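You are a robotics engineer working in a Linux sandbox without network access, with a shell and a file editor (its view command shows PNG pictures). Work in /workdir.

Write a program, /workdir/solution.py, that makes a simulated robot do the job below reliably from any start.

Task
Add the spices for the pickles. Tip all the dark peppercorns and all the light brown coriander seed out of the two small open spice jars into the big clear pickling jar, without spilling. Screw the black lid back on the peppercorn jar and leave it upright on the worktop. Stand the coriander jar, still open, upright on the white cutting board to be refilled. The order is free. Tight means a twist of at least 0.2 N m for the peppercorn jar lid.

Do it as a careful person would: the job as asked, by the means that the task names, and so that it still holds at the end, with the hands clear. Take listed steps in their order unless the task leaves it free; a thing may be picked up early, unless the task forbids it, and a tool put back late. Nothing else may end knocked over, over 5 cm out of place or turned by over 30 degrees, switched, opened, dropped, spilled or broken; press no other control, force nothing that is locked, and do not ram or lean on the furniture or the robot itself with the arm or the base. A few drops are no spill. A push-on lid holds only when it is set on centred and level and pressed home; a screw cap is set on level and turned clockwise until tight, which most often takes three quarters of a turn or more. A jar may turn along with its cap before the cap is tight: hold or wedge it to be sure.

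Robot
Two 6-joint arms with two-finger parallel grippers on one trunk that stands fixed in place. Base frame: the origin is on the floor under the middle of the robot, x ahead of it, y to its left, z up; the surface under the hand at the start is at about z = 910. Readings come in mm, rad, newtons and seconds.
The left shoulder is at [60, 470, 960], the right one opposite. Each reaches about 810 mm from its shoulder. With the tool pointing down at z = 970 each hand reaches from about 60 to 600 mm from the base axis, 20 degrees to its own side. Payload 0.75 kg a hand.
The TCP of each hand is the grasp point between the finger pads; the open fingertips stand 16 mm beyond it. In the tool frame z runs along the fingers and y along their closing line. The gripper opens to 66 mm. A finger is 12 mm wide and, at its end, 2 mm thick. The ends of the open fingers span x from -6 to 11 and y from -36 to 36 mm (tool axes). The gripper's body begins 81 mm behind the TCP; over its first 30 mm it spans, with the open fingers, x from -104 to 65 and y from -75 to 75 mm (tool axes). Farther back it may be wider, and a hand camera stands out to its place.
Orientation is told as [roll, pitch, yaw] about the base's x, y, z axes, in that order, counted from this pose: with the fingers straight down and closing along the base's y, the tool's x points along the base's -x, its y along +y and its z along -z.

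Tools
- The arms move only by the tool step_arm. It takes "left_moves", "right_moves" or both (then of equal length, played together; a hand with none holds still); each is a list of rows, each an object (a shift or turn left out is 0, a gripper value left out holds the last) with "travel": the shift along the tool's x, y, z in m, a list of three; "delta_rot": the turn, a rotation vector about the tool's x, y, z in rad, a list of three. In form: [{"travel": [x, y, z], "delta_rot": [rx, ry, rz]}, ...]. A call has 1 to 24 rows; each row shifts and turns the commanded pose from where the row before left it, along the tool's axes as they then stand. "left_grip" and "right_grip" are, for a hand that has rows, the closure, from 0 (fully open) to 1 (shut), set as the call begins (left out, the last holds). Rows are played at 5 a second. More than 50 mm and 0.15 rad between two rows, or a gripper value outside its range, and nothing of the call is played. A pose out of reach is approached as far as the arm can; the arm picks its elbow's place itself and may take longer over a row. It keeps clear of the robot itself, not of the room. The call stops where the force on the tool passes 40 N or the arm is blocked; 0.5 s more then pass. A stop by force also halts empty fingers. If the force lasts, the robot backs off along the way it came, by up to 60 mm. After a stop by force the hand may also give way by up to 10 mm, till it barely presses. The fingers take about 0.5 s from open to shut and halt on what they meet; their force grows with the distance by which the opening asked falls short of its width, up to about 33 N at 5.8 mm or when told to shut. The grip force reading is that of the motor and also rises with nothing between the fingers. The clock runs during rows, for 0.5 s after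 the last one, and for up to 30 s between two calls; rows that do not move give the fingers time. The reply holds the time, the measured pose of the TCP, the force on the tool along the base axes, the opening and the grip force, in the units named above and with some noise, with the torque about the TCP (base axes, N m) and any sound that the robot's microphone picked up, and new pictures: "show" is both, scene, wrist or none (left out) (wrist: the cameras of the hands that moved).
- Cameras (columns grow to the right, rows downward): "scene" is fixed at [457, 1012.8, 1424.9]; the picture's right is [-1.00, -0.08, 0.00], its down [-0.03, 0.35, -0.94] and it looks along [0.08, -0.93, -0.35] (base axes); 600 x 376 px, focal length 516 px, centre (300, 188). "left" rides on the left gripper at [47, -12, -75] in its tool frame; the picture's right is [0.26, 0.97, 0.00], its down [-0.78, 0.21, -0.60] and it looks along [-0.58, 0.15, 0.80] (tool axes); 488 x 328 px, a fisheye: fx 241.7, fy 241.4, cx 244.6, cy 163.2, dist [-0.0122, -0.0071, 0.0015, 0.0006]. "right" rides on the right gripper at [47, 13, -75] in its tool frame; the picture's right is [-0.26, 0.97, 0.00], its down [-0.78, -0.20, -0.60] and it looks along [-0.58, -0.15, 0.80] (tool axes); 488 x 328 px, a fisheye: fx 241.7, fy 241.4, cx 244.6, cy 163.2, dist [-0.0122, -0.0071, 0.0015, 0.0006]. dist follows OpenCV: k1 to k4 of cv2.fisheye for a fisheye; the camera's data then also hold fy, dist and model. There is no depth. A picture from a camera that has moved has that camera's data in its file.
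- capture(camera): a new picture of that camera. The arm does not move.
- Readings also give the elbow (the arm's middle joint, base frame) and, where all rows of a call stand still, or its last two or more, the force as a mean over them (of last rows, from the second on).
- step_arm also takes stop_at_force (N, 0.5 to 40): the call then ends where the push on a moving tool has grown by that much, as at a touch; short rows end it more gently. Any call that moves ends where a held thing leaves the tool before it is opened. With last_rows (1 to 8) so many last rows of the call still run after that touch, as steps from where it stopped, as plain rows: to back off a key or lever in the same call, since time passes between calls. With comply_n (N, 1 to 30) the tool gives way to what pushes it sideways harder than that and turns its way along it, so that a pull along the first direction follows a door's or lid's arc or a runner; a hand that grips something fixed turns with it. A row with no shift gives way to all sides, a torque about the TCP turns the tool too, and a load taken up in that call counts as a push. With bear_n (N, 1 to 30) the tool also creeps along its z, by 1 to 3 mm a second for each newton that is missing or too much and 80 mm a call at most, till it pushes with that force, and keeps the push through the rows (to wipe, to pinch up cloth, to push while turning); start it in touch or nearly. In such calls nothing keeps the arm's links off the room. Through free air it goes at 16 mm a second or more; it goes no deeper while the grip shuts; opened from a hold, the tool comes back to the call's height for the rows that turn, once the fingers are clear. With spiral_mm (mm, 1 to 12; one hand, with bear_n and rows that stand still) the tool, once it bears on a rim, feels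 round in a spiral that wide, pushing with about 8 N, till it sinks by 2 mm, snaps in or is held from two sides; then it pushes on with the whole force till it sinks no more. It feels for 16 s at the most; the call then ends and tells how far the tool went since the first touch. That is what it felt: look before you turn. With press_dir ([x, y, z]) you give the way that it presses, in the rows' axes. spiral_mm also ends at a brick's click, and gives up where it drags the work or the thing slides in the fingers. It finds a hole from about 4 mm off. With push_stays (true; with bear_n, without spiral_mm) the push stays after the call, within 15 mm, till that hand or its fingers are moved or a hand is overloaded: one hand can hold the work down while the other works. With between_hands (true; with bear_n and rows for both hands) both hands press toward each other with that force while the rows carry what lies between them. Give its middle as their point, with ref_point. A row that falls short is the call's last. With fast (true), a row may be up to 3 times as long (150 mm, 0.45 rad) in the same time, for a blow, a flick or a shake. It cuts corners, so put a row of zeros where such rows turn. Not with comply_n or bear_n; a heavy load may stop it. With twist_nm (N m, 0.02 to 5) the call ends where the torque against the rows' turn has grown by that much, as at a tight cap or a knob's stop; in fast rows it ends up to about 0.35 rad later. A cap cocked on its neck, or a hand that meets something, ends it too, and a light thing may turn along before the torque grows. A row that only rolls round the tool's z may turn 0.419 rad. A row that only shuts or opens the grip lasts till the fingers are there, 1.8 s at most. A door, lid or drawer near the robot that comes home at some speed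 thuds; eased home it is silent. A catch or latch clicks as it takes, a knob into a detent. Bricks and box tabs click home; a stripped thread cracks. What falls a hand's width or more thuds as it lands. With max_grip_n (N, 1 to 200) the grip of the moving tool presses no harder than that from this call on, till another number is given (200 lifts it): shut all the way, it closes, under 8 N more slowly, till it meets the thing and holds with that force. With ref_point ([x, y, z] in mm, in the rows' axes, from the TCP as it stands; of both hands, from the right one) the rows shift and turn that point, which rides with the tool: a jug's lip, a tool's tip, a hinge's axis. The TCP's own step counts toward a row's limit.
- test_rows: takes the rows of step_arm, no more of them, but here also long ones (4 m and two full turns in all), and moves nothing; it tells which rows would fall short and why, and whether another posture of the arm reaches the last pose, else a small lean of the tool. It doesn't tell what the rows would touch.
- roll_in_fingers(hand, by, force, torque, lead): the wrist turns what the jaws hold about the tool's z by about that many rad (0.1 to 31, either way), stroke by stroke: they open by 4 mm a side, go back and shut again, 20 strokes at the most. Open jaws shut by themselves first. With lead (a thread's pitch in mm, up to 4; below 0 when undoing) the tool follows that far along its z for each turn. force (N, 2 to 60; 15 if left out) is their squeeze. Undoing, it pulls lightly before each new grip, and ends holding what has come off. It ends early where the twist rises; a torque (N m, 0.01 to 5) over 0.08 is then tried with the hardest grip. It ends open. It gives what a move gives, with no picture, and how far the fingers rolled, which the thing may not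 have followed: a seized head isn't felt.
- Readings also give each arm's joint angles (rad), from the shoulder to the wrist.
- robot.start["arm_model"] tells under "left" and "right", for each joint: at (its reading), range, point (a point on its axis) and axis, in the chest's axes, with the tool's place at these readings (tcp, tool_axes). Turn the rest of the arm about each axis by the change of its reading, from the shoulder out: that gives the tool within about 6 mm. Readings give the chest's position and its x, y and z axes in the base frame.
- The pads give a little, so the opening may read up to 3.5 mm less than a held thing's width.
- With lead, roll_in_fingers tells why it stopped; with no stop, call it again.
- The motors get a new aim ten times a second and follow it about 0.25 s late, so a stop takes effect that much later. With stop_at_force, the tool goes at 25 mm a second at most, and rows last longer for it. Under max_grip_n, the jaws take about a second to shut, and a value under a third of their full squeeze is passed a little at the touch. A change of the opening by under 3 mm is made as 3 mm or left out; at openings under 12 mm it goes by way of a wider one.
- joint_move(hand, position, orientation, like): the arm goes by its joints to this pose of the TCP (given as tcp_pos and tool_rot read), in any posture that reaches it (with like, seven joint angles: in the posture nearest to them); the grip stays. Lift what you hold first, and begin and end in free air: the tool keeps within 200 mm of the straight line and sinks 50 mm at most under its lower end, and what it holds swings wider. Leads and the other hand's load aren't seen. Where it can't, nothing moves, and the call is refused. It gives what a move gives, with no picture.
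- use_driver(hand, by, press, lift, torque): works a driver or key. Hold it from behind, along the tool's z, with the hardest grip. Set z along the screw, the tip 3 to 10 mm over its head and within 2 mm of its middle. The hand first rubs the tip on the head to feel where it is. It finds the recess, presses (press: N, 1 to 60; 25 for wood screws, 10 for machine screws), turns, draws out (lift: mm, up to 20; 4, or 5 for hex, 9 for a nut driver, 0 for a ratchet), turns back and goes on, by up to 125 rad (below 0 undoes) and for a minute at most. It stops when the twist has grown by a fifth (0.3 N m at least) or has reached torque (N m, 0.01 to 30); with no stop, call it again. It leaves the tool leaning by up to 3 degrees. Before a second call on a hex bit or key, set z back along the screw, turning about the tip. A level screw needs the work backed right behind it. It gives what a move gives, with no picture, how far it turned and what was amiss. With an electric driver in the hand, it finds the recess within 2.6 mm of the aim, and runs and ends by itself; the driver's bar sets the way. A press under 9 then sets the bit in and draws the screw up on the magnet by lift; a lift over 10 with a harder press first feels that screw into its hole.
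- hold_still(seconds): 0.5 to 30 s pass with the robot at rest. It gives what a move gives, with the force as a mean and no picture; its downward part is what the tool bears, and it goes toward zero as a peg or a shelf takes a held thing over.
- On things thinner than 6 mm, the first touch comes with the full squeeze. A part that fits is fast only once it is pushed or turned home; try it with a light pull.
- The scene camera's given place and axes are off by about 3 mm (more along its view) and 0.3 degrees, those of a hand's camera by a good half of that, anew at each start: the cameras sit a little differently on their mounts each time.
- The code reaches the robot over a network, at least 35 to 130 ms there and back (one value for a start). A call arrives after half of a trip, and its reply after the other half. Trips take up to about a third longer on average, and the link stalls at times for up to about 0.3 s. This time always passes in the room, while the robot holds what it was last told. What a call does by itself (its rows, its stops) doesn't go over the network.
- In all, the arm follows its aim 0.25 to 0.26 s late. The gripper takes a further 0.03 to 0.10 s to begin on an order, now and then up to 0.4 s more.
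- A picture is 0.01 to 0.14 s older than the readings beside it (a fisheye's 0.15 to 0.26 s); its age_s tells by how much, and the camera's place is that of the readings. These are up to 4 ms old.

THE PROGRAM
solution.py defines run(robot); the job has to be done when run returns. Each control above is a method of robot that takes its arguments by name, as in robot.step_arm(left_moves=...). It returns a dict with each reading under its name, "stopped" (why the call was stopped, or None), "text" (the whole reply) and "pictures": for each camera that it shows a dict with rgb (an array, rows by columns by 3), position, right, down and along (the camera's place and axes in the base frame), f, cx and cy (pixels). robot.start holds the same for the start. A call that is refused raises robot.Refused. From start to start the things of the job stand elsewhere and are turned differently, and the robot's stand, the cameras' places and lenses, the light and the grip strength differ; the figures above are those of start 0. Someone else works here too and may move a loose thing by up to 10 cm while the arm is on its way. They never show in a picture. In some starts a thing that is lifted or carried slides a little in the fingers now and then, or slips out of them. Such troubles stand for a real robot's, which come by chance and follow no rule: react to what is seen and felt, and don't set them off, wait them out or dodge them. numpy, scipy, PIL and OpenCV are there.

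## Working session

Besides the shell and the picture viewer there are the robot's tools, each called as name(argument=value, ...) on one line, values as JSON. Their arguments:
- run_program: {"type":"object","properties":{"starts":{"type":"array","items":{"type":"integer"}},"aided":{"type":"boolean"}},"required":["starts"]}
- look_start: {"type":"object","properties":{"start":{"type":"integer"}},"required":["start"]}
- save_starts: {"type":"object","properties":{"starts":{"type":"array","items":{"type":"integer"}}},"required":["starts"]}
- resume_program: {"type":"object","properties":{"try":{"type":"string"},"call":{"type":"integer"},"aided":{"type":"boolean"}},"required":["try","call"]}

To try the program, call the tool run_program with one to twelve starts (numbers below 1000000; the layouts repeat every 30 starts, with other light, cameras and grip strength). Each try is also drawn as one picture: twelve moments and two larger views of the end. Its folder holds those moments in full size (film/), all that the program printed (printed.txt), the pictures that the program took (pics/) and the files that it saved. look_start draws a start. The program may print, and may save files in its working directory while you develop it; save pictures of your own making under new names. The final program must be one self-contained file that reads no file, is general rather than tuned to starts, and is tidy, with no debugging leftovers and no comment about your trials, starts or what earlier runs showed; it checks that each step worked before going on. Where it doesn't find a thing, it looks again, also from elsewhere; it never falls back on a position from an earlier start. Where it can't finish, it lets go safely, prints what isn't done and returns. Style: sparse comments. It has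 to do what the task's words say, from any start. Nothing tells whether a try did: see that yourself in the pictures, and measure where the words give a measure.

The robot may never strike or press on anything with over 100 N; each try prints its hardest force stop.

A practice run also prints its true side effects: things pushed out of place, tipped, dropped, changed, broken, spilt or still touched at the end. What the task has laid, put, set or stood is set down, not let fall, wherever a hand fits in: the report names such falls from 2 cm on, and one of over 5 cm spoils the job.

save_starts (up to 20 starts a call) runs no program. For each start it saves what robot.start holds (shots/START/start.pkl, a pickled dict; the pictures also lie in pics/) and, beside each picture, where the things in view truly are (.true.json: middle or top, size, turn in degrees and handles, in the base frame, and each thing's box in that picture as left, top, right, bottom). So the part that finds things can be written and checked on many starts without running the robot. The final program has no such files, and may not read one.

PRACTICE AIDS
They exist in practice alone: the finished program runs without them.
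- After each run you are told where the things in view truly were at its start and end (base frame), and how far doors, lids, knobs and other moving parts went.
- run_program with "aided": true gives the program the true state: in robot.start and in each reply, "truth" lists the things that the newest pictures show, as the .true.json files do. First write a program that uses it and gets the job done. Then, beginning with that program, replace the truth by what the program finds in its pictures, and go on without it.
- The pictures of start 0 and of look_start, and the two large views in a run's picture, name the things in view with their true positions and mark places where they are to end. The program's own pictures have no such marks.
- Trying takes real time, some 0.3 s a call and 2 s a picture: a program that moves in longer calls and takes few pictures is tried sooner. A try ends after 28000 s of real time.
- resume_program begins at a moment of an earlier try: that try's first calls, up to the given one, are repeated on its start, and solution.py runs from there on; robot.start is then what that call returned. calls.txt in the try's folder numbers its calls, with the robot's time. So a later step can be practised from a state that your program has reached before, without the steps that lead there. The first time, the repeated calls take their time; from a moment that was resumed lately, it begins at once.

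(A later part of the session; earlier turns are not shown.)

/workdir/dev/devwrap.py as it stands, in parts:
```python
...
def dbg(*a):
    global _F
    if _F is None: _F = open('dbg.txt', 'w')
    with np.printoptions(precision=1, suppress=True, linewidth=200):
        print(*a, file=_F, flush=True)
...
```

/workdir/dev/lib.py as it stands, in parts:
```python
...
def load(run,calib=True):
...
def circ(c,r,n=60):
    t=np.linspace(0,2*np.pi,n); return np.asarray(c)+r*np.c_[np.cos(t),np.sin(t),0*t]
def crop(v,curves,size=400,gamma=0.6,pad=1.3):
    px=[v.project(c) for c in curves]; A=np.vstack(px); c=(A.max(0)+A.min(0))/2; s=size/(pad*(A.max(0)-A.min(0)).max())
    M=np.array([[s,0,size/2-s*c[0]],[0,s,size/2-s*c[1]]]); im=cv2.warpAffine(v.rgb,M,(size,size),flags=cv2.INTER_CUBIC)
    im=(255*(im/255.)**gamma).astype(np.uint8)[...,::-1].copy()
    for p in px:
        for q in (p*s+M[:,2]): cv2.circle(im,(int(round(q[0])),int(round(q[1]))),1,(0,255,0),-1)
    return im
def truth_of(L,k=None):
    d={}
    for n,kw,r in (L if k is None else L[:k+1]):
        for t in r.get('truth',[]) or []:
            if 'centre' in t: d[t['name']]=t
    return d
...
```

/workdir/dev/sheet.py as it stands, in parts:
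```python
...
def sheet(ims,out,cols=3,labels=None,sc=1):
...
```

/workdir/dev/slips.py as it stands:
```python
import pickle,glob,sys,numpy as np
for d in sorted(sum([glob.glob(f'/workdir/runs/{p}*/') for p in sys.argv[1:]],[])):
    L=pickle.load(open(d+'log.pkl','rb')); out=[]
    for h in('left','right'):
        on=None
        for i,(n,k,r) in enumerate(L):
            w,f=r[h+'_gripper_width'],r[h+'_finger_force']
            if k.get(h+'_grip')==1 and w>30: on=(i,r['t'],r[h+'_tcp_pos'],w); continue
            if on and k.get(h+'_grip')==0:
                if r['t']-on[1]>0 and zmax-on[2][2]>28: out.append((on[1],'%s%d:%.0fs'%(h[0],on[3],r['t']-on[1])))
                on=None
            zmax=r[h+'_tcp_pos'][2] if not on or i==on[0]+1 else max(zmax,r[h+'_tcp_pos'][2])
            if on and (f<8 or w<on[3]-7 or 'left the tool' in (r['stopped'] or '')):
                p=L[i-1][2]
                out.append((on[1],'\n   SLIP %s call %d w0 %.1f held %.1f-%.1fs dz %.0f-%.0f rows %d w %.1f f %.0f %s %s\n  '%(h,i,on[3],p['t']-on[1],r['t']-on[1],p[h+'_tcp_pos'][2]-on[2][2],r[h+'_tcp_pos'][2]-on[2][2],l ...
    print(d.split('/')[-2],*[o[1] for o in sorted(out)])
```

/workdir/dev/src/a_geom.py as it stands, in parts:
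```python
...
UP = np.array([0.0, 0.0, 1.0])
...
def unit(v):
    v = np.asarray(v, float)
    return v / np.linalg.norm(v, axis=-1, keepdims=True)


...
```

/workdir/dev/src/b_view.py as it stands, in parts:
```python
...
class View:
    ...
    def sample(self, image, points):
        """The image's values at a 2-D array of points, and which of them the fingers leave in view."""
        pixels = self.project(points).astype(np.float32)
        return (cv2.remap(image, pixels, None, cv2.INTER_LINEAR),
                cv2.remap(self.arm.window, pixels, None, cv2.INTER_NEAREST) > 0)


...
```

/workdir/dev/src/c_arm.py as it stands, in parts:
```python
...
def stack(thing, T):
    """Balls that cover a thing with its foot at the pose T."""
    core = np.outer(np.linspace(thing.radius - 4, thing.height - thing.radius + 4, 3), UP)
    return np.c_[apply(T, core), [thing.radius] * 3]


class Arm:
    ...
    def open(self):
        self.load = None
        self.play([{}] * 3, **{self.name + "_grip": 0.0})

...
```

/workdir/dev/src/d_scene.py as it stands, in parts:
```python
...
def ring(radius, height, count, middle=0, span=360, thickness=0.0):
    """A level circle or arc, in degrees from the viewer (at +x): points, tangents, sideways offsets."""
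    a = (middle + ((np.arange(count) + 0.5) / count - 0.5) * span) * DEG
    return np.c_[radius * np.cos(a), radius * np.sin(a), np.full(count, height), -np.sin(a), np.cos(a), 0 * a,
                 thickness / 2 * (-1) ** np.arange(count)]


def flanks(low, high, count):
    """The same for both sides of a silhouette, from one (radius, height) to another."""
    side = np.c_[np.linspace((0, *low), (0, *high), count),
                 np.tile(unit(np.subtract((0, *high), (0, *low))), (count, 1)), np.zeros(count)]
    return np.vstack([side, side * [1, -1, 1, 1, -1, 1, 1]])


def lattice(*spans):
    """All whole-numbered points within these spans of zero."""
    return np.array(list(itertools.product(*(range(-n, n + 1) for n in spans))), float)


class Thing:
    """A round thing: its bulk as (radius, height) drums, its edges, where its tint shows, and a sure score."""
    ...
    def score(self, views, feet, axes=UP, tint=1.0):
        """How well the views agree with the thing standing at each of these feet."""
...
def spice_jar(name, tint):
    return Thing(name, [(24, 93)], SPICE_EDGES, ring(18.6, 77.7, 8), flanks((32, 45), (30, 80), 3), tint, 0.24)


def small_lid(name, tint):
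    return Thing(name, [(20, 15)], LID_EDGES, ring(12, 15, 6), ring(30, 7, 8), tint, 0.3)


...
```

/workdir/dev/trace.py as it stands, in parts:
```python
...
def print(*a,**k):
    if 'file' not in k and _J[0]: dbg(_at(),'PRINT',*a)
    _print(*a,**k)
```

```bash
cd /workdir/dev && ls ../runs/020_start1 | head; python3 - <<'E'
import pickle
L=pickle.load(open('/workdir/runs/020_start1/log.pkl','rb'))
for i in list(range(213,224))+list(range(244,260)):
    n,k,r=L[i]; print(i,r['t'],{a[0]+a[-4:]:(len(b) if a.endswith('moves') else b) for a,b in k.items()},'rot',r['left_tool_rot'][2],'M',r['left_ft_torque'][2],r['right_ft_torque'][2],'w',r['left_gripper_width'],r['right_gripper_width'],[ (t['centre'],t['tilt'],t.get('turn')) for t in r.get('truth',[]) or [] if t['name'].startswith('peppercorn jar')])
print(L[248][2]['text'][:900])
print([t for t in L[259][2].get('truth',[]) or L[261][2]['truth'] if t['name'].startswith('peppercorn jar')])
E
```

```text
cal.pkl
calls.txt
dbg.txt
film
film.png
log.pkl
pics
printed.txt
solution.py
213 404.6 {'loves': 4, 'bar_n': 6, 'sl_mm': 5} rot 1.628 M -0.05 0.1 w 38.8 46.0 [([242.0, 105.0, 957.0], 0, None), ([243.0, 104.0, 1003.0], 6, None)]
214 405.3 {'roves': 1, 'sshow': 'wrist'} rot 1.628 M -0.03 -0.03 w 38.8 46.0 [([242.0, 105.0, 957.0], 0, None), ([243.0, 104.0, 1003.0], 6, None)]
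215 406.1 {'loves': 1, 'sshow': 'wrist'} rot 1.627 M -0.02 -0.1 w 38.8 46.0 [([242.0, 105.0, 957.0], 0, None), ([243.0, 104.0, 1003.0], 6, None)]
216 407.6 {'loves': 5, 'tt_nm': 0.2} rot 1.199 M 0.1 0.02 w 38.8 46.0 [([242.0, 105.0, 957.0], 0, None), ([243.0, 104.0, 1003.0], 5, None)]
217 409.1 {'loves': 5, 'tt_nm': 0.2} rot 0.649 M 0.17 0.05 w 38.8 46.0 [([243.0, 105.0, 957.0], 1, None), ([243.0, 104.0, 1003.0], 5, None)]
218 410.7 {'loves': 5, 'tt_nm': 0.2} rot 0.094 M 0.1 -0.09 w 38.8 46.0 [([243.0, 105.0, 957.0], 1, None), ([243.0, 104.0, 1003.0], 4, None)]
219 412.0 {'loves': 4, 'tt_nm': 0.2} rot -0.345 M 0.12 -0.13 w 38.8 46.0 [([243.0, 105.0, 957.0], 0, None), ([243.0, 104.0, 1003.0], 3, None)]
220 413.4 {'loves': 4, 'tt_nm': 0.2} rot -0.783 M 0.14 -0.15 w 38.8 46.0 [([243.0, 105.0, 957.0], 0, None), ([243.0, 104.0, 1002.0], 0, None)]
221 414.7 {'loves': 4, 'tt_nm': 0.2} rot -1.225 M 0.1 -0.19 w 38.8 46.0 [([243.0, 105.0, 957.0], 0, None), ([243.0, 104.0, 1001.0], 0, None)]
222 415.5 {'roves': 1, 'sshow': 'wrist'} rot -1.227 M 0.17 -0.13 w 38.8 46.0 [([243.0, 105.0, 956.0], 0, None), ([243.0, 104.0, 1001.0], 0, None)]
223 416.8 {'loves': 3, 'lgrip': 0.0} rot -1.23 M 0.08 -0.08 w 65.7 46.0 [([243.0, 105.0, 957.0], 0, None), ([243.0, 104.0, 1001.0], 0, None)]
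244 453.0 {'loves': 4} rot 1.635 M 0.03 -0.05 w 66.1 46.0 [([243.0, 105.0, 957.0], 0, None), ([243.0, 105.0, 1000.0], 0, None)]
245 453.8 {'loves': 1} rot 1.632 M 0.09 0.0 w 66.1 46.0 [([243.0, 105.0, 957.0], 0, None), ([243.0, 105.0, 1000.0], 0, None)]
246 455.5 {'loves': 3, 'lgrip': 1.0} rot 1.632 M 0.06 -0.07 w 39.1 46.0 [([244.0, 105.0, 956.0], 0, None), ([244.0, 104.0, 1000.0], 0, None)]
247 457.5 {'loves': 5, 'tt_nm': 0.2} rot 1.194 M 0.08 0.0 w 39.1 46.0 [([244.0, 104.0, 957.0], 0, None), ([244.0, 104.0, 999.0], 0, None)]
248 459.3 {'loves': 5, 'tt_nm': 0.2} rot 0.723 M -0.33 -0.07 w 39.1 46.0 [([244.0, 104.0, 957.0], 0, None), ([244.0, 104.0, 999.0], 0, None)]
249 460.5 {'loves': 6, 'tt_nm': 0.2} rot 0.637 M -0.32 0.03 w 39.1 46.0 [([243.0, 104.0, 957.0], 0, None), ([243.0, 104.0, 999.0], 0, None)]
250 461.4 {'loves': 8, 'tt_nm': 0.2} rot 0.587 M -0.45 0.15 w 39.1 44.8 [([239.0, 101.0, 957.0], 1, None), ([240.0, 101.0, 999.0], 1, None)]
251 462.5 {'loves': 11, 'tt_nm': 0.2} rot 0.52 M -0.38 0.1 w 39.1 44.5 [([237.0, 99.0, 957.0], 1, None), ([238.0, 99.0, 999.0], 1, None)]
252 463.8 {'loves': 3, 'lgrip': 0.0} rot 0.546 M -0.09 -0.1 w 66.1 44.1 [([237.0, 99.0, 957.0], 1, None), ([238.0, 99.0, 999.0], 1, None)]
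253 465.6 {'loves': 6} rot 0.573 M 0.01 -0.05 w 66.1 44.1 [([237.0, 99.0, 957.0], 1, None), ([238.0, 99.0, 999.0], 1, None)]
254 470.9 {'loves': 24} rot 0.07 M 0.08 -0.06 w 66.1 44.1 [([237.0, 99.0, 957.0], 1, None), ([238.0, 99.0, 999.0], 1, None)]
255 471.9 {'loves': 2} rot 0.03 M 0.08 -0.09 w 66.1 44.1 [([237.0, 99.0, 957.0], 1, None), ([238.0, 99.0, 999.0], 1, None)]
256 473.2 {'roves': 3, 'rgrip': 0.0} rot 0.024 M 0.0 -0.01 w 66.1 66.1 [([236.0, 98.0, 956.0], 0, None), ([236.0, 98.0, 999.0], 0, None)]
257 474.9 {'roves': 6} rot 0.025 M 0.0 0.3 w 66.1 66.1 [([236.0, 98.0, 956.0], 0, None), ([236.0, 98.0, 999.0], 0, None)]
258 480.3 {'roves': 24} rot 0.025 M 0.0 0.26 w 66.1 66.1 [([236.0, 98.0, 956.0], 0, None), ([236.0, 98.0, 999.0], 0, None)]
259 484.7 {'roves': 19} rot 0.025 M -0.01 -0.09 w 66.1 66.1 [([236.0, 98.0, 956.0], 0, None), ([236.0, 98.0, 999.0], 0, None)]
t: 459.3
left_tcp_pos: [248.9, 98.3, 1013.1]
left_tool_rot: [-0.043, -0.108, 0.723]
left_wrist_force: [-2.1, 4.9, -3.6]
left_ft_torque: [-0.43, -0.01, -0.33]
left_gripper_width: 39.1
left_finger_force: 30.7
left_joint angles: [1.157, 0.194, 0.0, 1.482, -0.117, 1.457, 1.888]
left_elbow: [107.0, 363.9, 1242.9]
right_tcp_pos: [243.3, 99.7, 973.7]
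right_tool_rot: [0.635, -1.475, 0.256]
right_wrist_force: [-0.9, 1.2, -0.1]
right_ft_torque: [0.19, -0.1, -0.07]
right_gripper_width: 46.0
right_finger_force: 30.5
right_joint angles: [1.431, 0.51, 0.0, 1.806, -2.37, 0.819, 2.658]
right_elbow: [88.1, -274.1, 1193.0]
left joints allow a turn about the tool's z of: [4.887, -1.047]
chest position: [0.0, 0.1, 959.9]
chest axes: [[1.0, 0.0, 0.0], [0.0, 1.0, 0.0], [0.0, 0.0, 1.0]]
stopped in row 5 (left hand): the torque grew by the amount asked; the commanded pose is now the measured one
[{'name': 'peppercorn jar', 'centre': [236.0, 98.0, 956.0], 'size': [48.0, 48.0, 93.0], 'yaw': 22.0, 'tilt': 0, 'foot_top_z': [910.0, 1003.0]}, {'name': 'peppercorn jar lid', 'centre': [236.0, 98.0, 999.0], 'size': [40.0, 40.0, 15.0], 'yaw': -141.0, 'tilt': 0, 'foot_top_z': [992.0, 1007.0]}]
```

```bash
cd /workdir/dev && cat > yaw.py <<'E'
import pickle,sys
L=pickle.load(open(f'/workdir/runs/{sys.argv[1]}/log.pkl','rb'))
for i in range(int(sys.argv[2]),min(len(L),int(sys.argv[3])+1)):
    n,k,r=L[i]; T={t['name']:t for t in r.get('truth',[]) or []}; j,l=T.get('peppercorn jar'),T.get('peppercorn jar lid')
    print(i,r['t'],' '.join(a[0]+a[-3:]+':'+str(len(b) if a.endswith('moves') else b) for a,b in k.items()),'|rot %.0f'%(r['left_tool_rot'][2]*57.3),'M',r['left_ft_torque'][2],r['right_ft_torque'][2],'w',r['left_gripper_width'],r['right_gripper_width'],'J',j and (*map(int,j['centre']),j['yaw'],j['tilt']),'L',l and (*map(int,l['centre']),l['yaw'],l['tilt']),'rel',j and l and (l['yaw']-j['yaw'])%360,(r['stopped'] or '')[:16])
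E
python3 yaw.py 020_start1 213 223; python3 yaw.py 020_start1 231 238;  python3 yaw.py 020_start1 246 253; grep -n "> screw" ../runs/020_start{0,10,6,5}/dbg.txt ../runs/019*/dbg.txt
```

```text
213 404.6 lves:4 br_n:6 s_mm:5 |rot 93 M -0.05 0.1 w 38.8 46.0 J (242, 105, 957, 31.0, 0) L (243, 104, 1003, -111.0, 6) rel 218.0 stopped in row 4
214 405.3 rves:1 show:wrist |rot 93 M -0.03 -0.03 w 38.8 46.0 J (242, 105, 957, 31.0, 0) L (243, 104, 1003, -111.0, 6) rel 218.0 
215 406.1 lves:1 show:wrist |rot 93 M -0.02 -0.1 w 38.8 46.0 J (242, 105, 957, 31.0, 0) L (243, 104, 1003, -111.0, 6) rel 218.0 
216 407.6 lves:5 t_nm:0.2 |rot 69 M 0.1 0.02 w 38.8 46.0 J (242, 105, 957, 31.0, 0) L (243, 104, 1003, -136.0, 5) rel 193.0 
217 409.1 lves:5 t_nm:0.2 |rot 37 M 0.17 0.05 w 38.8 46.0 J (243, 105, 957, 31.0, 1) L (243, 104, 1003, -167.0, 5) rel 162.0 
218 410.7 lves:5 t_nm:0.2 |rot 5 M 0.1 -0.09 w 38.8 46.0 J (243, 105, 957, 31.0, 1) L (243, 104, 1003, 161.0, 4) rel 130.0 
219 412.0 lves:4 t_nm:0.2 |rot -20 M 0.12 -0.13 w 38.8 46.0 J (243, 105, 957, 31.0, 0) L (243, 104, 1003, 136.0, 3) rel 105.0 
220 413.4 lves:4 t_nm:0.2 |rot -45 M 0.14 -0.15 w 38.8 46.0 J (243, 105, 957, 31.0, 0) L (243, 104, 1002, 111.0, 0) rel 80.0 
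221 414.7 lves:4 t_nm:0.2 |rot -70 M 0.1 -0.19 w 38.8 46.0 J (243, 105, 957, 31.0, 0) L (243, 104, 1001, 86.0, 0) rel 55.0 
222 415.5 rves:1 show:wrist |rot -70 M 0.17 -0.13 w 38.8 46.0 J (243, 105, 956, 31.0, 0) L (243, 104, 1001, 85.0, 0) rel 54.0 
223 416.8 lves:3 lrip:0.0 |rot -70 M 0.08 -0.08 w 65.7 46.0 J (243, 105, 957, 31.0, 0) L (243, 104, 1001, 85.0, 0) rel 54.0 
231 431.0 lves:3 lrip:1.0 |rot 94 M -0.06 0.01 w 39.1 46.0 J (243, 105, 957, 32.0, 0) L (243, 105, 1002, 86.0, 0) rel 54.0 
232 432.5 lves:5 t_nm:0.2 |rot 69 M 0.1 -0.11 w 39.1 46.0 J (243, 105, 956, 32.0, 0) L (243, 105, 1001, 61.0, 0) rel 29.0 
233 434.1 lves:5 t_nm:0.2 |rot 37 M 0.13 -0.13 w 39.1 46.0 J (243, 105, 957, 32.0, 0) L (243, 105, 1001, 30.0, 0) rel 358.0 
234 435.6 lves:5 t_nm:0.2 |rot 5 M 0.0 -0.1 w 39.1 46.0 J (243, 105, 957, 32.0, 0) L (243, 105, 1000, -2.0, 0) rel 326.0 
235 436.9 lves:4 t_nm:0.2 |rot -20 M 0.15 -0.06 w 39.1 46.0 J (243, 105, 957, 32.0, 0) L (243, 105, 1000, -27.0, 0) rel 301.0 
236 438.3 lves:4 t_nm:0.2 |rot -45 M 0.09 -0.14 w 39.1 46.0 J (243, 105, 957, 32.0, 0) L (243, 105, 1000, -52.0, 0) rel 276.0 
237 439.6 lves:4 t_nm:0.2 |rot -70 M 0.11 0.0 w 39.1 46.0 J (243, 105, 957, 32.0, 0) L (243, 105, 1000, -78.0, 0) rel 250.0 
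238 440.4 rves:1 show:wrist |rot -70 M 0.11 -0.06 w 39.1 46.0 J (243, 105, 956, 32.0, 0) L (243, 105, 1000, -78.0, 0) rel 250.0 
246 455.5 lves:3 lrip:1.0 |rot 94 M 0.06 -0.07 w 39.1 46.0 J (244, 105, 956, 32.0, 0) L (244, 104, 1000, -78.0, 0) rel 250.0 
247 457.5 lves:5 t_nm:0.2 |rot 68 M 0.08 0.0 w 39.1 46.0 J (244, 104, 957, 32.0, 0) L (244, 104, 999, -103.0, 0) rel 225.0 
248 459.3 lves:5 t_nm:0.2 |rot 41 M -0.33 -0.07 w 39.1 46.0 J (244, 104, 957, 32.0, 0) L (244, 104, 999, -130.0, 0) rel 198.0 stopped in row 5
249 460.5 lves:6 t_nm:0.2 |rot 37 M -0.32 0.03 w 39.1 46.0 J (243, 104, 957, 31.0, 0) L (243, 104, 999, -135.0, 0) rel 194.0 stopped in row 3
250 461.4 lves:8 t_nm:0.2 |rot 34 M -0.45 0.15 w 39.1 44.8 J (239, 101, 957, 27.0, 1) L (240, 101, 999, -138.0, 1) rel 195.0 stopped in row 3
251 462.5 lves:11 t_nm:0.2 |rot 30 M -0.38 0.1 w 39.1 44.5 J (237, 99, 957, 22.0, 1) L (238, 99, 999, -141.0, 1) rel 197.0 stopped in row 3
252 463.8 lves:3 lrip:0.0 |rot 31 M -0.09 -0.1 w 66.1 44.1 J (237, 99, 957, 22.0, 1) L (238, 99, 999, -141.0, 1) rel 197.0 
253 465.6 lves:6 |rot 33 M 0.01 -0.05 w 66.1 44.1 J (237, 99, 957, 22.0, 1) L (238, 99, 999, -141.0, 1) rel 197.0 
../runs/020_start0/dbg.txt:75:247 476s > screw left right 
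../runs/020_start0/dbg.txt:161:483 948s > screw right left 
../runs/020_start10/dbg.txt:235:674 1245s > screw left right 
../runs/020_start5/dbg.txt:68:234 466s > screw left right 
../runs/019_start3/dbg.txt:93:231 450s > screw left right 
```

```bash
cd /workdir/dev && python3 yaw.py 020_start0 247 290 | grep -E "t_nm|rip" | tail -16; echo; python3 yaw.py 020_start10 674 730 | grep -E "t_nm|rip" | tail -12; echo;  python3 yaw.py 019_start3 231 290 | grep -E "t_nm|rip" | tail -12; grep -n "twist" exp*.py | head
```

```text
248 479.4 lves:7 t_nm:0.2 |rot 81 M 0.04 0.15 w 38.8 45.9 J (309, 87, 957, 57.0, 0) L (286, 91, 1013, 126.0, 16) rel 69.0 
249 481.0 lves:5 t_nm:0.2 |rot 50 M 0.1 0.08 w 38.8 45.9 J (309, 87, 957, 57.0, 0) L (288, 91, 1012, 95.0, 16) rel 38.0 
250 482.5 lves:5 t_nm:0.2 |rot 18 M 0.05 -0.05 w 38.8 45.9 J (309, 87, 957, 57.0, 0) L (287, 90, 1008, 63.0, 17) rel 6.0 
251 483.9 lves:4 t_nm:0.2 |rot -7 M 0.11 -0.11 w 38.8 45.9 J (309, 87, 957, 57.0, 0) L (286, 90, 1007, 38.0, 17) rel 341.0 
252 485.2 lves:4 t_nm:0.2 |rot -32 M 0.19 0.09 w 38.8 45.9 J (311, 86, 957, 57.0, 0) L (286, 92, 1007, 13.0, 17) rel 316.0 
253 487.0 lves:4 t_nm:0.2 |rot -56 M 0.31 0.29 w 38.8 45.9 J (312, 84, 957, 57.0, 2) L (287, 95, 1009, -11.0, 16) rel 292.0 
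255 489.3 lves:3 lrip:0.0 |rot -58 M -0.15 0.23 w 64.8 45.9 J (311, 85, 957, 58.0, 0) L (241, 211, 576, 115.0, 116) rel 57.0 
267 506.4 lves:3 lrip:1.0 |rot 105 M -0.02 0.07 w 0.0 45.9 J (309, 84, 957, 60.0, 2) L None rel None stopped in row 1
268 507.8 lves:3 lrip:0.0 |rot 105 M 0.0 -0.26 w 66.0 45.9 J (310, 84, 957, 60.0, 0) L None rel None 
272 518.2 rves:3 rrip:0.0 |rot 0 M 0.02 0.23 w 66.0 65.7 J (310, 83, 956, 60.0, 0) L None rel None 
290 554.2 rves:3 rrip:1.0 |rot 0 M -0.01 0.08 w 66.0 45.9 J (308, 85, 957, 61.0, 1) L None rel None 

692 1273.0 lves:3 lrip:1.0 |rot 105 M -0.03 0.0 w 38.9 45.8 J (337, 99, 957, -92.0, 0) L (336, 98, 1000, -104.0, 1) rel 348.0 
693 1274.5 lves:5 t_nm:0.2 |rot 81 M 0.07 -0.04 w 38.9 45.8 J (337, 98, 957, -92.0, 0) L (336, 98, 1000, -129.0, 1) rel 323.0 
694 1276.1 lves:5 t_nm:0.2 |rot 49 M 0.08 -0.11 w 38.9 45.8 J (337, 98, 957, -92.0, 1) L (337, 98, 1000, -160.0, 1) rel 292.0 
695 1277.7 lves:5 t_nm:0.2 |rot 18 M 0.28 -0.15 w 38.9 45.8 J (337, 98, 957, -92.0, 1) L (337, 98, 999, 169.0, 1) rel 261.0 
696 1279.3 lves:4 t_nm:0.2 |rot -2 M -0.09 -0.03 w 38.9 45.8 J (338, 98, 957, -93.0, 0) L (337, 98, 999, 149.0, 0) rel 242.0 stopped in row 4
697 1280.3 lves:5 t_nm:0.2 |rot -4 M -0.46 0.13 w 38.9 45.8 J (337, 97, 957, -93.0, 0) L (337, 98, 999, 149.0, 0) rel 242.0 stopped in row 3
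698 1281.3 lves:8 t_nm:0.2 |rot -7 M -0.41 0.13 w 38.9 46.1 J (336, 97, 957, -97.0, 0) L (336, 97, 999, 147.0, 0) rel 244.0 stopped in row 3
700 1283.8 lves:3 lrip:0.0 |rot -6 M -0.04 0.04 w 65.8 46.1 J (336, 97, 957, -97.0, 0) L (336, 97, 999, 147.0, 0) rel 244.0 
708 1299.5 lves:3 lrip:1.0 |rot 105 M 0.08 0.14 w 39.4 46.1 J (336, 96, 957, -97.0, 0) L (337, 97, 999, 147.0, 1) rel 244.0 
709 1301.1 lves:5 t_nm:0.2 |rot 83 M 0.77 -0.71 w 39.4 44.7 J (331, 90, 957, -117.0, 2) L (332, 92, 1000, 124.0, 2) rel 241.0 
711 1303.2 lves:3 lrip:0.0 |rot 80 M 0.02 0.04 w 66.1 44.4 J (331, 90, 957, -117.0, 2) L (332, 92, 1000, 125.0, 2) rel 242.0 
717 1314.6 rves:3 rrip:0.0 |rot 0 M 0.07 0.17 w 66.1 65.5 J (330, 89, 956, -117.0, 0) L (330, 89, 999, 125.0, 0) rel 242.0 

232 455.3 lves:24 t_nm:0.3 |rot -37 M 0.17 0.08 w 39.4 43.2 J (335, 210, 957, 61.0, 1) L (332, 211, 1004, 2.0, 23) rel 301.0 
234 457.4 lves:3 lrip:0.0 |rot -38 M 0.03 -0.2 w 65.9 43.2 J (331, 212, 957, 61.0, 1) L (329, 213, 1004, 1.0, 21) rel 300.0 
238 466.1 lves:3 lrip:1.0 |rot 121 M 0.02 -0.09 w 40.2 43.2 J (330, 212, 957, 61.0, 0) L (329, 213, 1004, 0.0, 21) rel 299.0 
239 473.5 lves:24 t_nm:0.3 |rot -37 M 0.12 0.02 w 38.6 43.2 J (335, 210, 957, 61.0, 2) L (337, 209, 1002, -163.0, 2) rel 136.0 
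241 475.7 lves:3 lrip:0.0 |rot -38 M 0.05 -0.29 w 65.9 43.2 J (330, 212, 957, 62.0, 2) L (331, 212, 1002, -163.0, 2) rel 135.0 
248 486.9 lves:3 lrip:1.0 |rot 121 M 0.04 -0.19 w 38.9 43.2 J (329, 212, 957, 62.0, 1) L (329, 212, 1002, -163.0, 1) rel 135.0 
249 493.1 lves:24 t_nm:0.3 |rot -37 M 0.11 0.0 w 38.9 43.2 J (332, 211, 957, 62.0, 1) L (332, 210, 1000, 39.0, 1) rel 337.0 
251 495.2 lves:3 lrip:0.0 |rot -38 M 0.04 -0.09 w 65.9 43.2 J (332, 211, 957, 62.0, 1) L (332, 210, 1000, 39.0, 1) rel 337.0 
259 507.0 lves:3 lrip:1.0 |rot 120 M -0.02 -0.04 w 38.9 42.9 J (331, 211, 957, 62.0, 1) L (331, 211, 1000, 39.0, 1) rel 337.0 
260 512.9 lves:24 t_nm:0.3 |rot -36 M 0.64 -0.29 w 38.9 40.5 J (326, 201, 957, -31.0, 1) L (327, 201, 999, -116.0, 1) rel 275.0 
exp8.py:74:        raw('turn',robot.step_arm(left_moves=[{'delta_rot':[0,0,0.1]}]*5,bear_n=8,twist_nm=0.3))
exp9.py:74:        raw('turn',robot.step_arm(left_moves=[{'delta_rot':[0,0,0.1]}]*5,bear_n=8,twist_nm=0.3))
exp9.py:79:            r=robot.step_arm(left_moves=[{'delta_rot':[0,0,0.1]}]*5,bear_n=3,twist_nm=0.35); raw('turn',r); dbg(r['left_ft_torque'][2],r['right_ft_torque'][2],r['left_tool_rot'][2])
```

```bash
cd /workdir/dev && python3 slips.py 017 018 019 020 | cut -c1-170; python3 - <<'E'
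import pickle
for run in ['020_start0','020_start1','020_start2','020_start4','020_start5','020_start6','020_start7','020_start10']:
    L=pickle.load(open(f'/workdir/runs/{run}/log.pkl','rb')); last={}
    for i,(n,k,r) in enumerate(L):
        for t in r.get('truth',[]) or []:
            if t['name'] in('coriander jar','pickling jar','coriander jar lid') and 'centre' in t:
                p=last.get(t['name'])
                near=min(sum((a-b)**2 for a,b in zip(r[h+'_tcp_pos'],t['centre']))**.5 for h in('left','right'))
                if p and max(abs(a-b) for a,b in zip(p[1],t['centre']))>6 and near>110: print(run,t['name'],p[0],p[1],'->',i,t['centre'],t['tilt'],'near %.0f'%near)
                last[t['name']]=(i,t['centre'])
E
```

```text
017_start3
017_start8
018_start3 
   SLIP right call 54 w0 44.8 held 0.7-2.2s dz 0-38 rows 4 w 45.9 f 0  []
  
018_start8
019_start3 r44:59s 
   SLIP left call 102 w0 45.6 held 7.1-9.4s dz 41-219 rows 20 w 0.0 f 25 stopped in row 6  ['heard: thud']
   l44:71s l39:20s l39:42s
019_start8 r45:60s
020_start0 r45:66s l45:56s l38:12s l38:133s r38:14s r45:16s r38:153s r45:27s
020_start1 r46:68s l46:59s l39:12s l38:49s r39:14s r46:17s
020_start10 
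   SLIP right call 55 w0 46.1 held 0.8-2.8s dz -0-37 rows 4 w 36.0 f 32  []
   r44:20s l45:59s 
   SLIP right call 156 w0 44.7 held 0.7-2.6s dz 0-33 rows 4 w 35.4 f 32  []
   r45:20s l45:5s 
   SLIP left call 227 w0 46.4 held 7.4-10.1s dz 39-291 rows 17 w 0.0 f 24 stopped in row 8  ['heard: thud']
   l45:56s l39:10s l38:155s l38:153s l39:165s l39:53s
020_start2 r45:67s l45:79s l39:154s
020_start4 
   SLIP right call 57 w0 45.8 held 6.9-9.0s dz 38-189 rows 24 w 0.0 f 21 stopped in row 6  []
  
020_start5 r45:66s l46:57s l39:146s
020_start6 r44:68s r45:20s
020_start7 r46:65s l46:76s l38:23s l45:16s 
   SLIP right call 280 w0 45.8 held 71.3-73.1s dz -1--1 rows 0 w 45.8 f 33 stopped in row 4  []
   
   SLIP left call 280 w0 39.1 held 54.1-55.9s dz 113-136 rows 12 w 0.0 f 25 stopped in row 4  []
   l45:41s 
   SLIP left call 382 w0 45.6 held 0.8-2.6s dz 0-38 rows 4 w 34.8 f 33  []
  
020_start1 pickling jar 461 [408.0, 17.0, 1005.0] -> 462 [403.0, 27.0, 1005.0] 0 near 182
020_start4 coriander jar 56 [434.0, -203.0, 994.0] -> 57 [378.0, -210.0, 934.0] 90 near 224
020_start6 pickling jar 121 [550.0, -64.0, 1005.0] -> 122 [573.0, -86.0, 1005.0] 0 near 380
```

```bash
cd /workdir/dev && cat sheet.py; cat > t32.py <<'E'
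exec(open('lib.py').read())
import re
ims=[]
for run in sys.argv[1:]:
    L,arms,V=load(run)
    D=open(f'/workdir/runs/{run}/dbg.txt').read().split('\n')
    pours=[(int(l.split()[0]),l.split()[4]) for l in D if '> pour' in l]
    for c,h in pours:
        vs=[v for v in V if v.call>c and v.arm.name==h][:4]
        for v in (vs[0],vs[2],vs[3]):
            ims.append(cv2.resize((255*(v.rgb/255.)**0.8).astype(np.uint8)[...,::-1],None,fx=0.66,fy=0.66))
rows=[np.hstack(ims[i:i+6]) for i in range(0,len(ims)-5,6)]
cv2.imwrite('/workdir/pics/s.png',np.vstack(rows))
E
python3 t32.py 020_start0 020_start1 020_start2 020_start5
```

```text
import cv2,sys,numpy as np,glob,os
def sheet(ims,out,cols=3,labels=None,sc=1):
    L=[]
    h=max(i.shape[0] for i in ims); w=max(i.shape[1] for i in ims)
    for k,im in enumerate(ims):
        if im.ndim==2: im=cv2.cvtColor(im,cv2.COLOR_GRAY2BGR)
        c=np.zeros((h,w,3),np.uint8); c[:im.shape[0],:im.shape[1]]=im
        if sc!=1: c=cv2.resize(c,None,fx=sc,fy=sc,interpolation=cv2.INTER_CUBIC if sc>1 else cv2.INTER_AREA)
        if labels: cv2.putText(c,str(labels[k]),(5,18),0,0.55,(0,255,255),2)
        L.append(c)
    while len(L)%cols: L.append(L[0]*0)
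    cv2.imwrite(out,np.vstack([np.hstack(L[i:i+cols]) for i in range(0,len(L),cols)]))
if __name__=='__main__':
    fs=sys.argv[3:]
    sheet([cv2.imread(f) for f in fs],'/workdir/pics/s.png',int(sys.argv[1]),[os.path.basename(f)[:-4] for f in fs],float(sys.argv[2]))
```

View /workdir/pics/s.png

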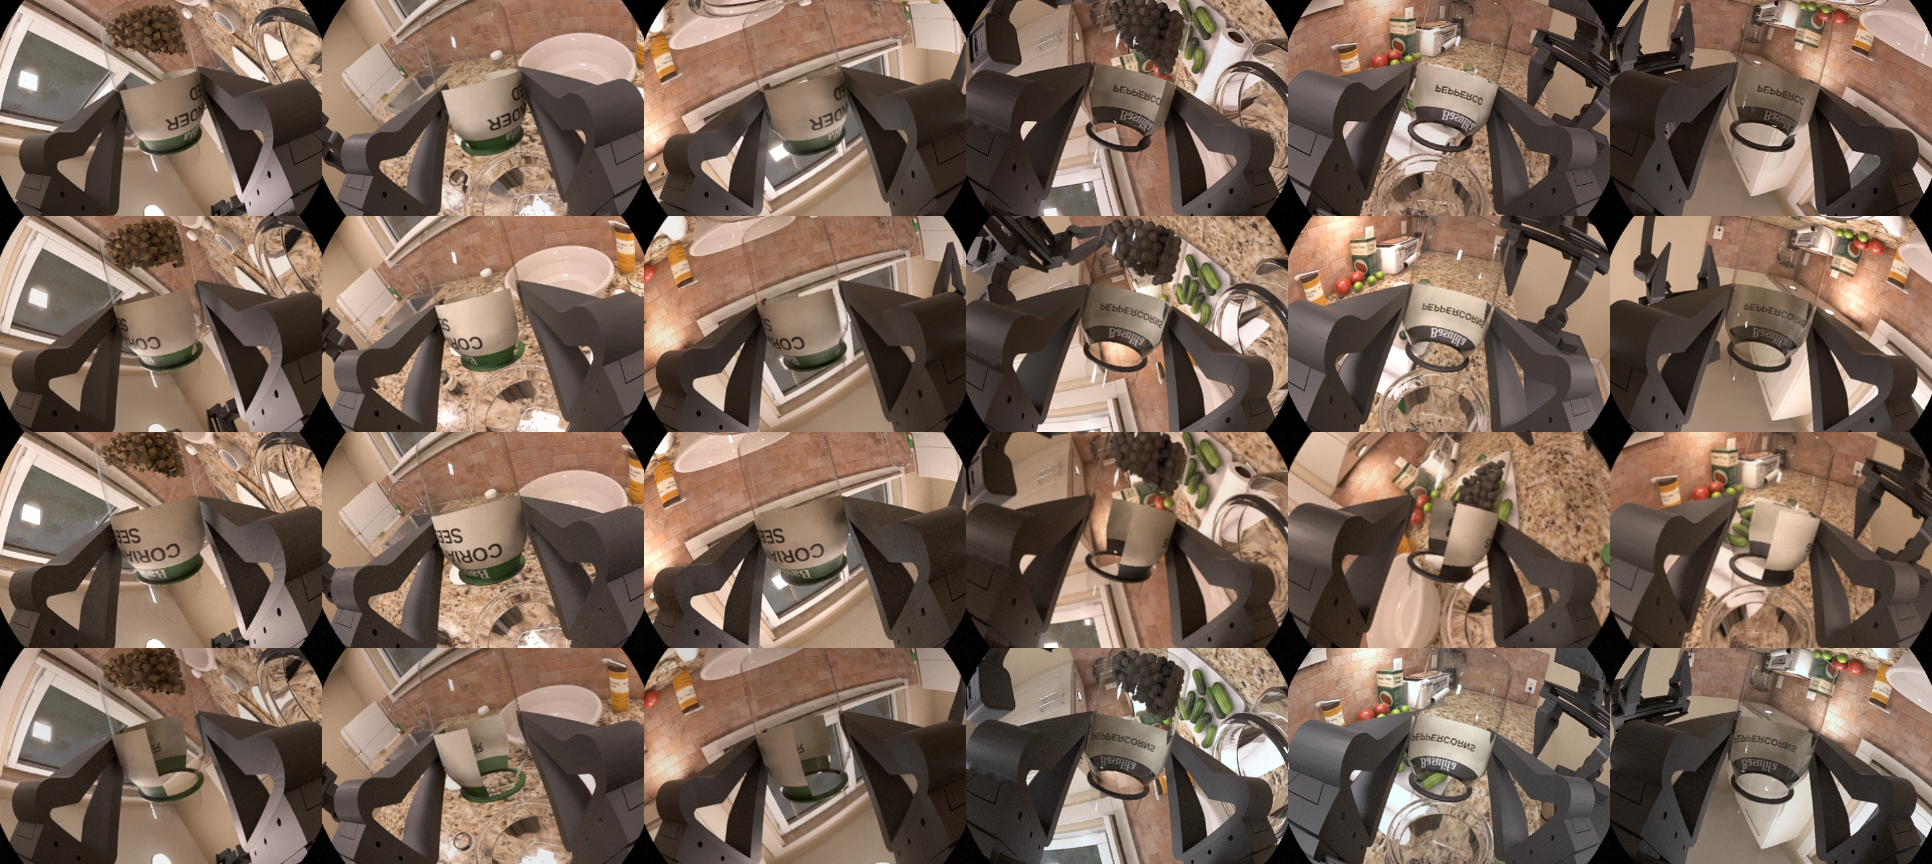

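```bash
cd /workdir/dev && for s in 0 1 4 6 7 10; do echo -n "$s: "; grep "> survey" ../runs/020_start$s/dbg.txt | tr '\n' ';'; echo; done; cat > t33.py <<'E'
exec(open('lib.py').read())
L,arms,V=load('020_start4')
ims=[]
for v in V[18:]:
    t=[t for t in v.truth or [] if t['name']=='coriander jar']
    if t and t[0]['tilt']==90:
        c=np.array(t[0]['centre']); d=np.linalg.norm(v.T[:3,3]-c)
        if d<480 and len(ims)<12: ims.append(crop(v,[circ(c,65,4)],size=260,gamma=0.8,pad=1.1))
print(t)
sheet(ims,'/workdir/pics/s.png',6)
E
python3 t33.py
```

```text
0: 0 0s > survey;304 590s > survey;686 1288s > survey;
1: 0 0s > survey;291 558s > survey;
4: 0 0s > survey;
6: 0 0s > survey;123 264s > survey;162 365s > survey;200 453s > survey;238 554s > survey;
7: 0 0s > survey;299 588s > survey;
10: 0 0s > survey;
[{'name': 'coriander jar', 'centre': [378.0, -210.0, 934.0], 'size': [48.0, 48.0, 93.0], 'yaw': -63.0, 'tilt': 90, 'foot_top_z': [901.0, 967.0]}]
```

View /workdir/pics/s.png

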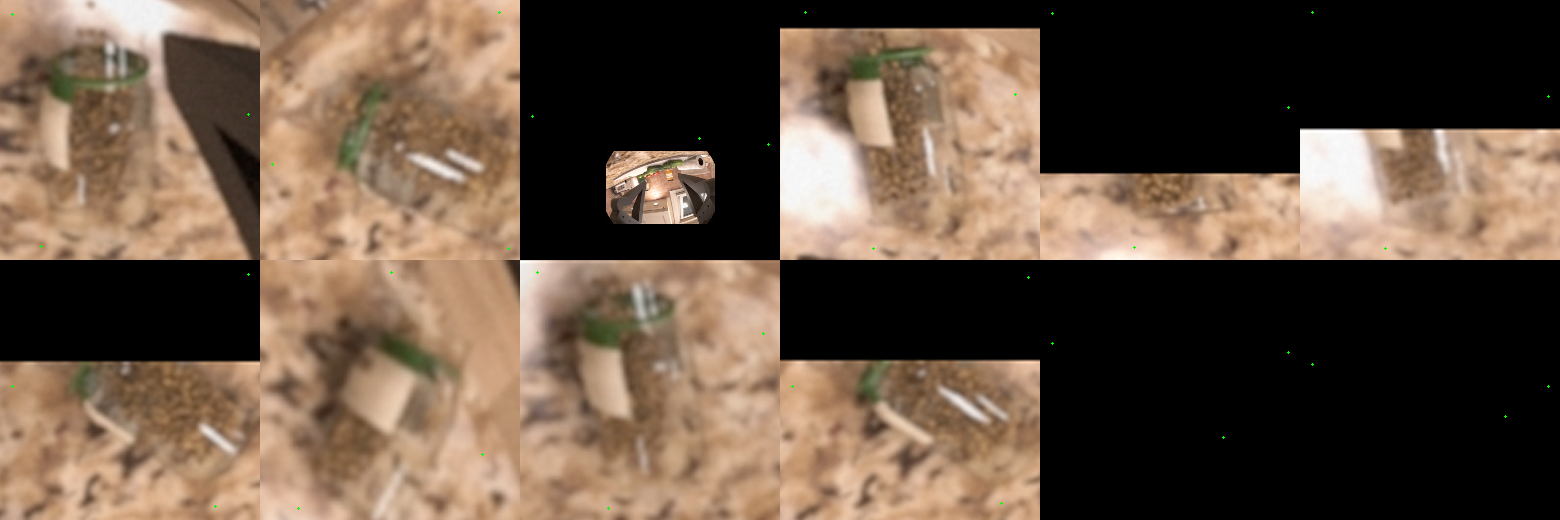

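```bash
cd /workdir/dev && cat > t34.py <<'E'
exec(open('lib.py').read())
closed=Thing('c',[(24,98)],[ring(20,97,24),ring(20,83,8,0,180),ring(24,43.5,8),flanks((24,47),(24,61),3),flanks((21.5,8),(21.5,20),2)],ring(12,98,6),flanks((32,70),(30,95),3),(-0.1,-0.4,0.35),0.25)
pep=spice_jar('p',(-0.1,-0.2,0.05)); lid=small_lid('l',(-0.1,-0.4,0.35))
def best(th,vs,c,z=910,r=8):
    F=np.r_[c[:2],z]+lattice(4,4,1)*[r/4,r/4,1.5]; s=th.score(vs,F); k=np.argmax(s); return s[k],F[k]
def contrast(th,vs,foot):
    out=[]
    for v in vs:
        eye=v.T[:3,3]-foot; side=unit(np.cross(UP,eye)); F=np.stack([np.cross(side,UP),side,UP])
        (a,fa),(b,fb)=(v.sample(v.colour,(foot+m@F)[None]) for m in(th.tinted,th.plain))
        if fa.all() and fb.all() and np.linalg.norm(eye)<650: out.append(a[0].mean(0)-b[0].mean(0))
    return np.median(out,0)
for run,c in [('020_start0',0),('020_start0',304),('020_start0',686),('020_start1',0),('020_start1',291),('020_start7',0),('020_start7',299),('020_start6',123),('020_start2',0),('020_start5',0),('020_start10',0),('020_start4',0)]:
    L,arms,V=load(run); vs=[v for v in V if v.call>c][:18]; T=truth_of(L,vs[-1].call)
    j=np.array(T['peppercorn jar']['centre']); l=np.array(T['peppercorn jar lid']['centre']); g=np.array(T['coriander jar lid']['centre'])
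    sg,fg=best(lid,vs,g); sl,fl=best(lid,vs,l,l[2]-7.5)
    print(run,c,'lid',l,'closed %.2f open %.2f'%(best(closed,vs,j)[0],best(pep,vs,j)[0]),'black',contrast(lid,vs,fl),'green',contrast(lid,vs,fg),flush=True)
E
python3 t34.py
```

```text
020_start0 0 lid [380. 170. 917.] closed 0.15 open 0.26 black [-0.5  -0.42 -0.29] green [-0.38  0.09 -0.17]
020_start0 304 lid [241. 211. 576.] closed 0.10 open 0.22 black nan green [-0.35  0.07 -0.17]
020_start0 686 lid [241. 211. 576.] closed 0.17 open 0.15 black nan green [-0.2  -0.12 -0.16]
020_start1 0 lid [330. 120. 917.] closed 0.18 open 0.26 black [-0.52 -0.43 -0.31] green [-0.45  0.05 -0.28]
020_start1 291 lid [234. 101. 999.] closed 0.19 open 0.13 black [-0.35 -0.3  -0.21] green [-0.39  0.08 -0.12]
020_start7 0 lid [380. 170. 917.] closed 0.16 open 0.26 black [-0.57 -0.55 -0.44] green [-0.28  0.12 -0.11]
020_start7 299 lid [385.  62. 930.] closed 0.09 open 0.21 black [-0.72 -0.67 -0.57] green [-0.24  0.11 -0.09]
Still running in the background as job /tmp/bash_jobs.1000/e625fe066e74 (pid 5389).
numpy/_core/fromnumeric.py:3860: RuntimeWarning: Mean of empty slice.
  return _methods._mean(a, axis=axis, dtype=dtype,
numpy/_core/_methods.py:144: RuntimeWarning: invalid value encountered in scalar divide
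  ret = ret.dtype.type(ret / rcount)
```

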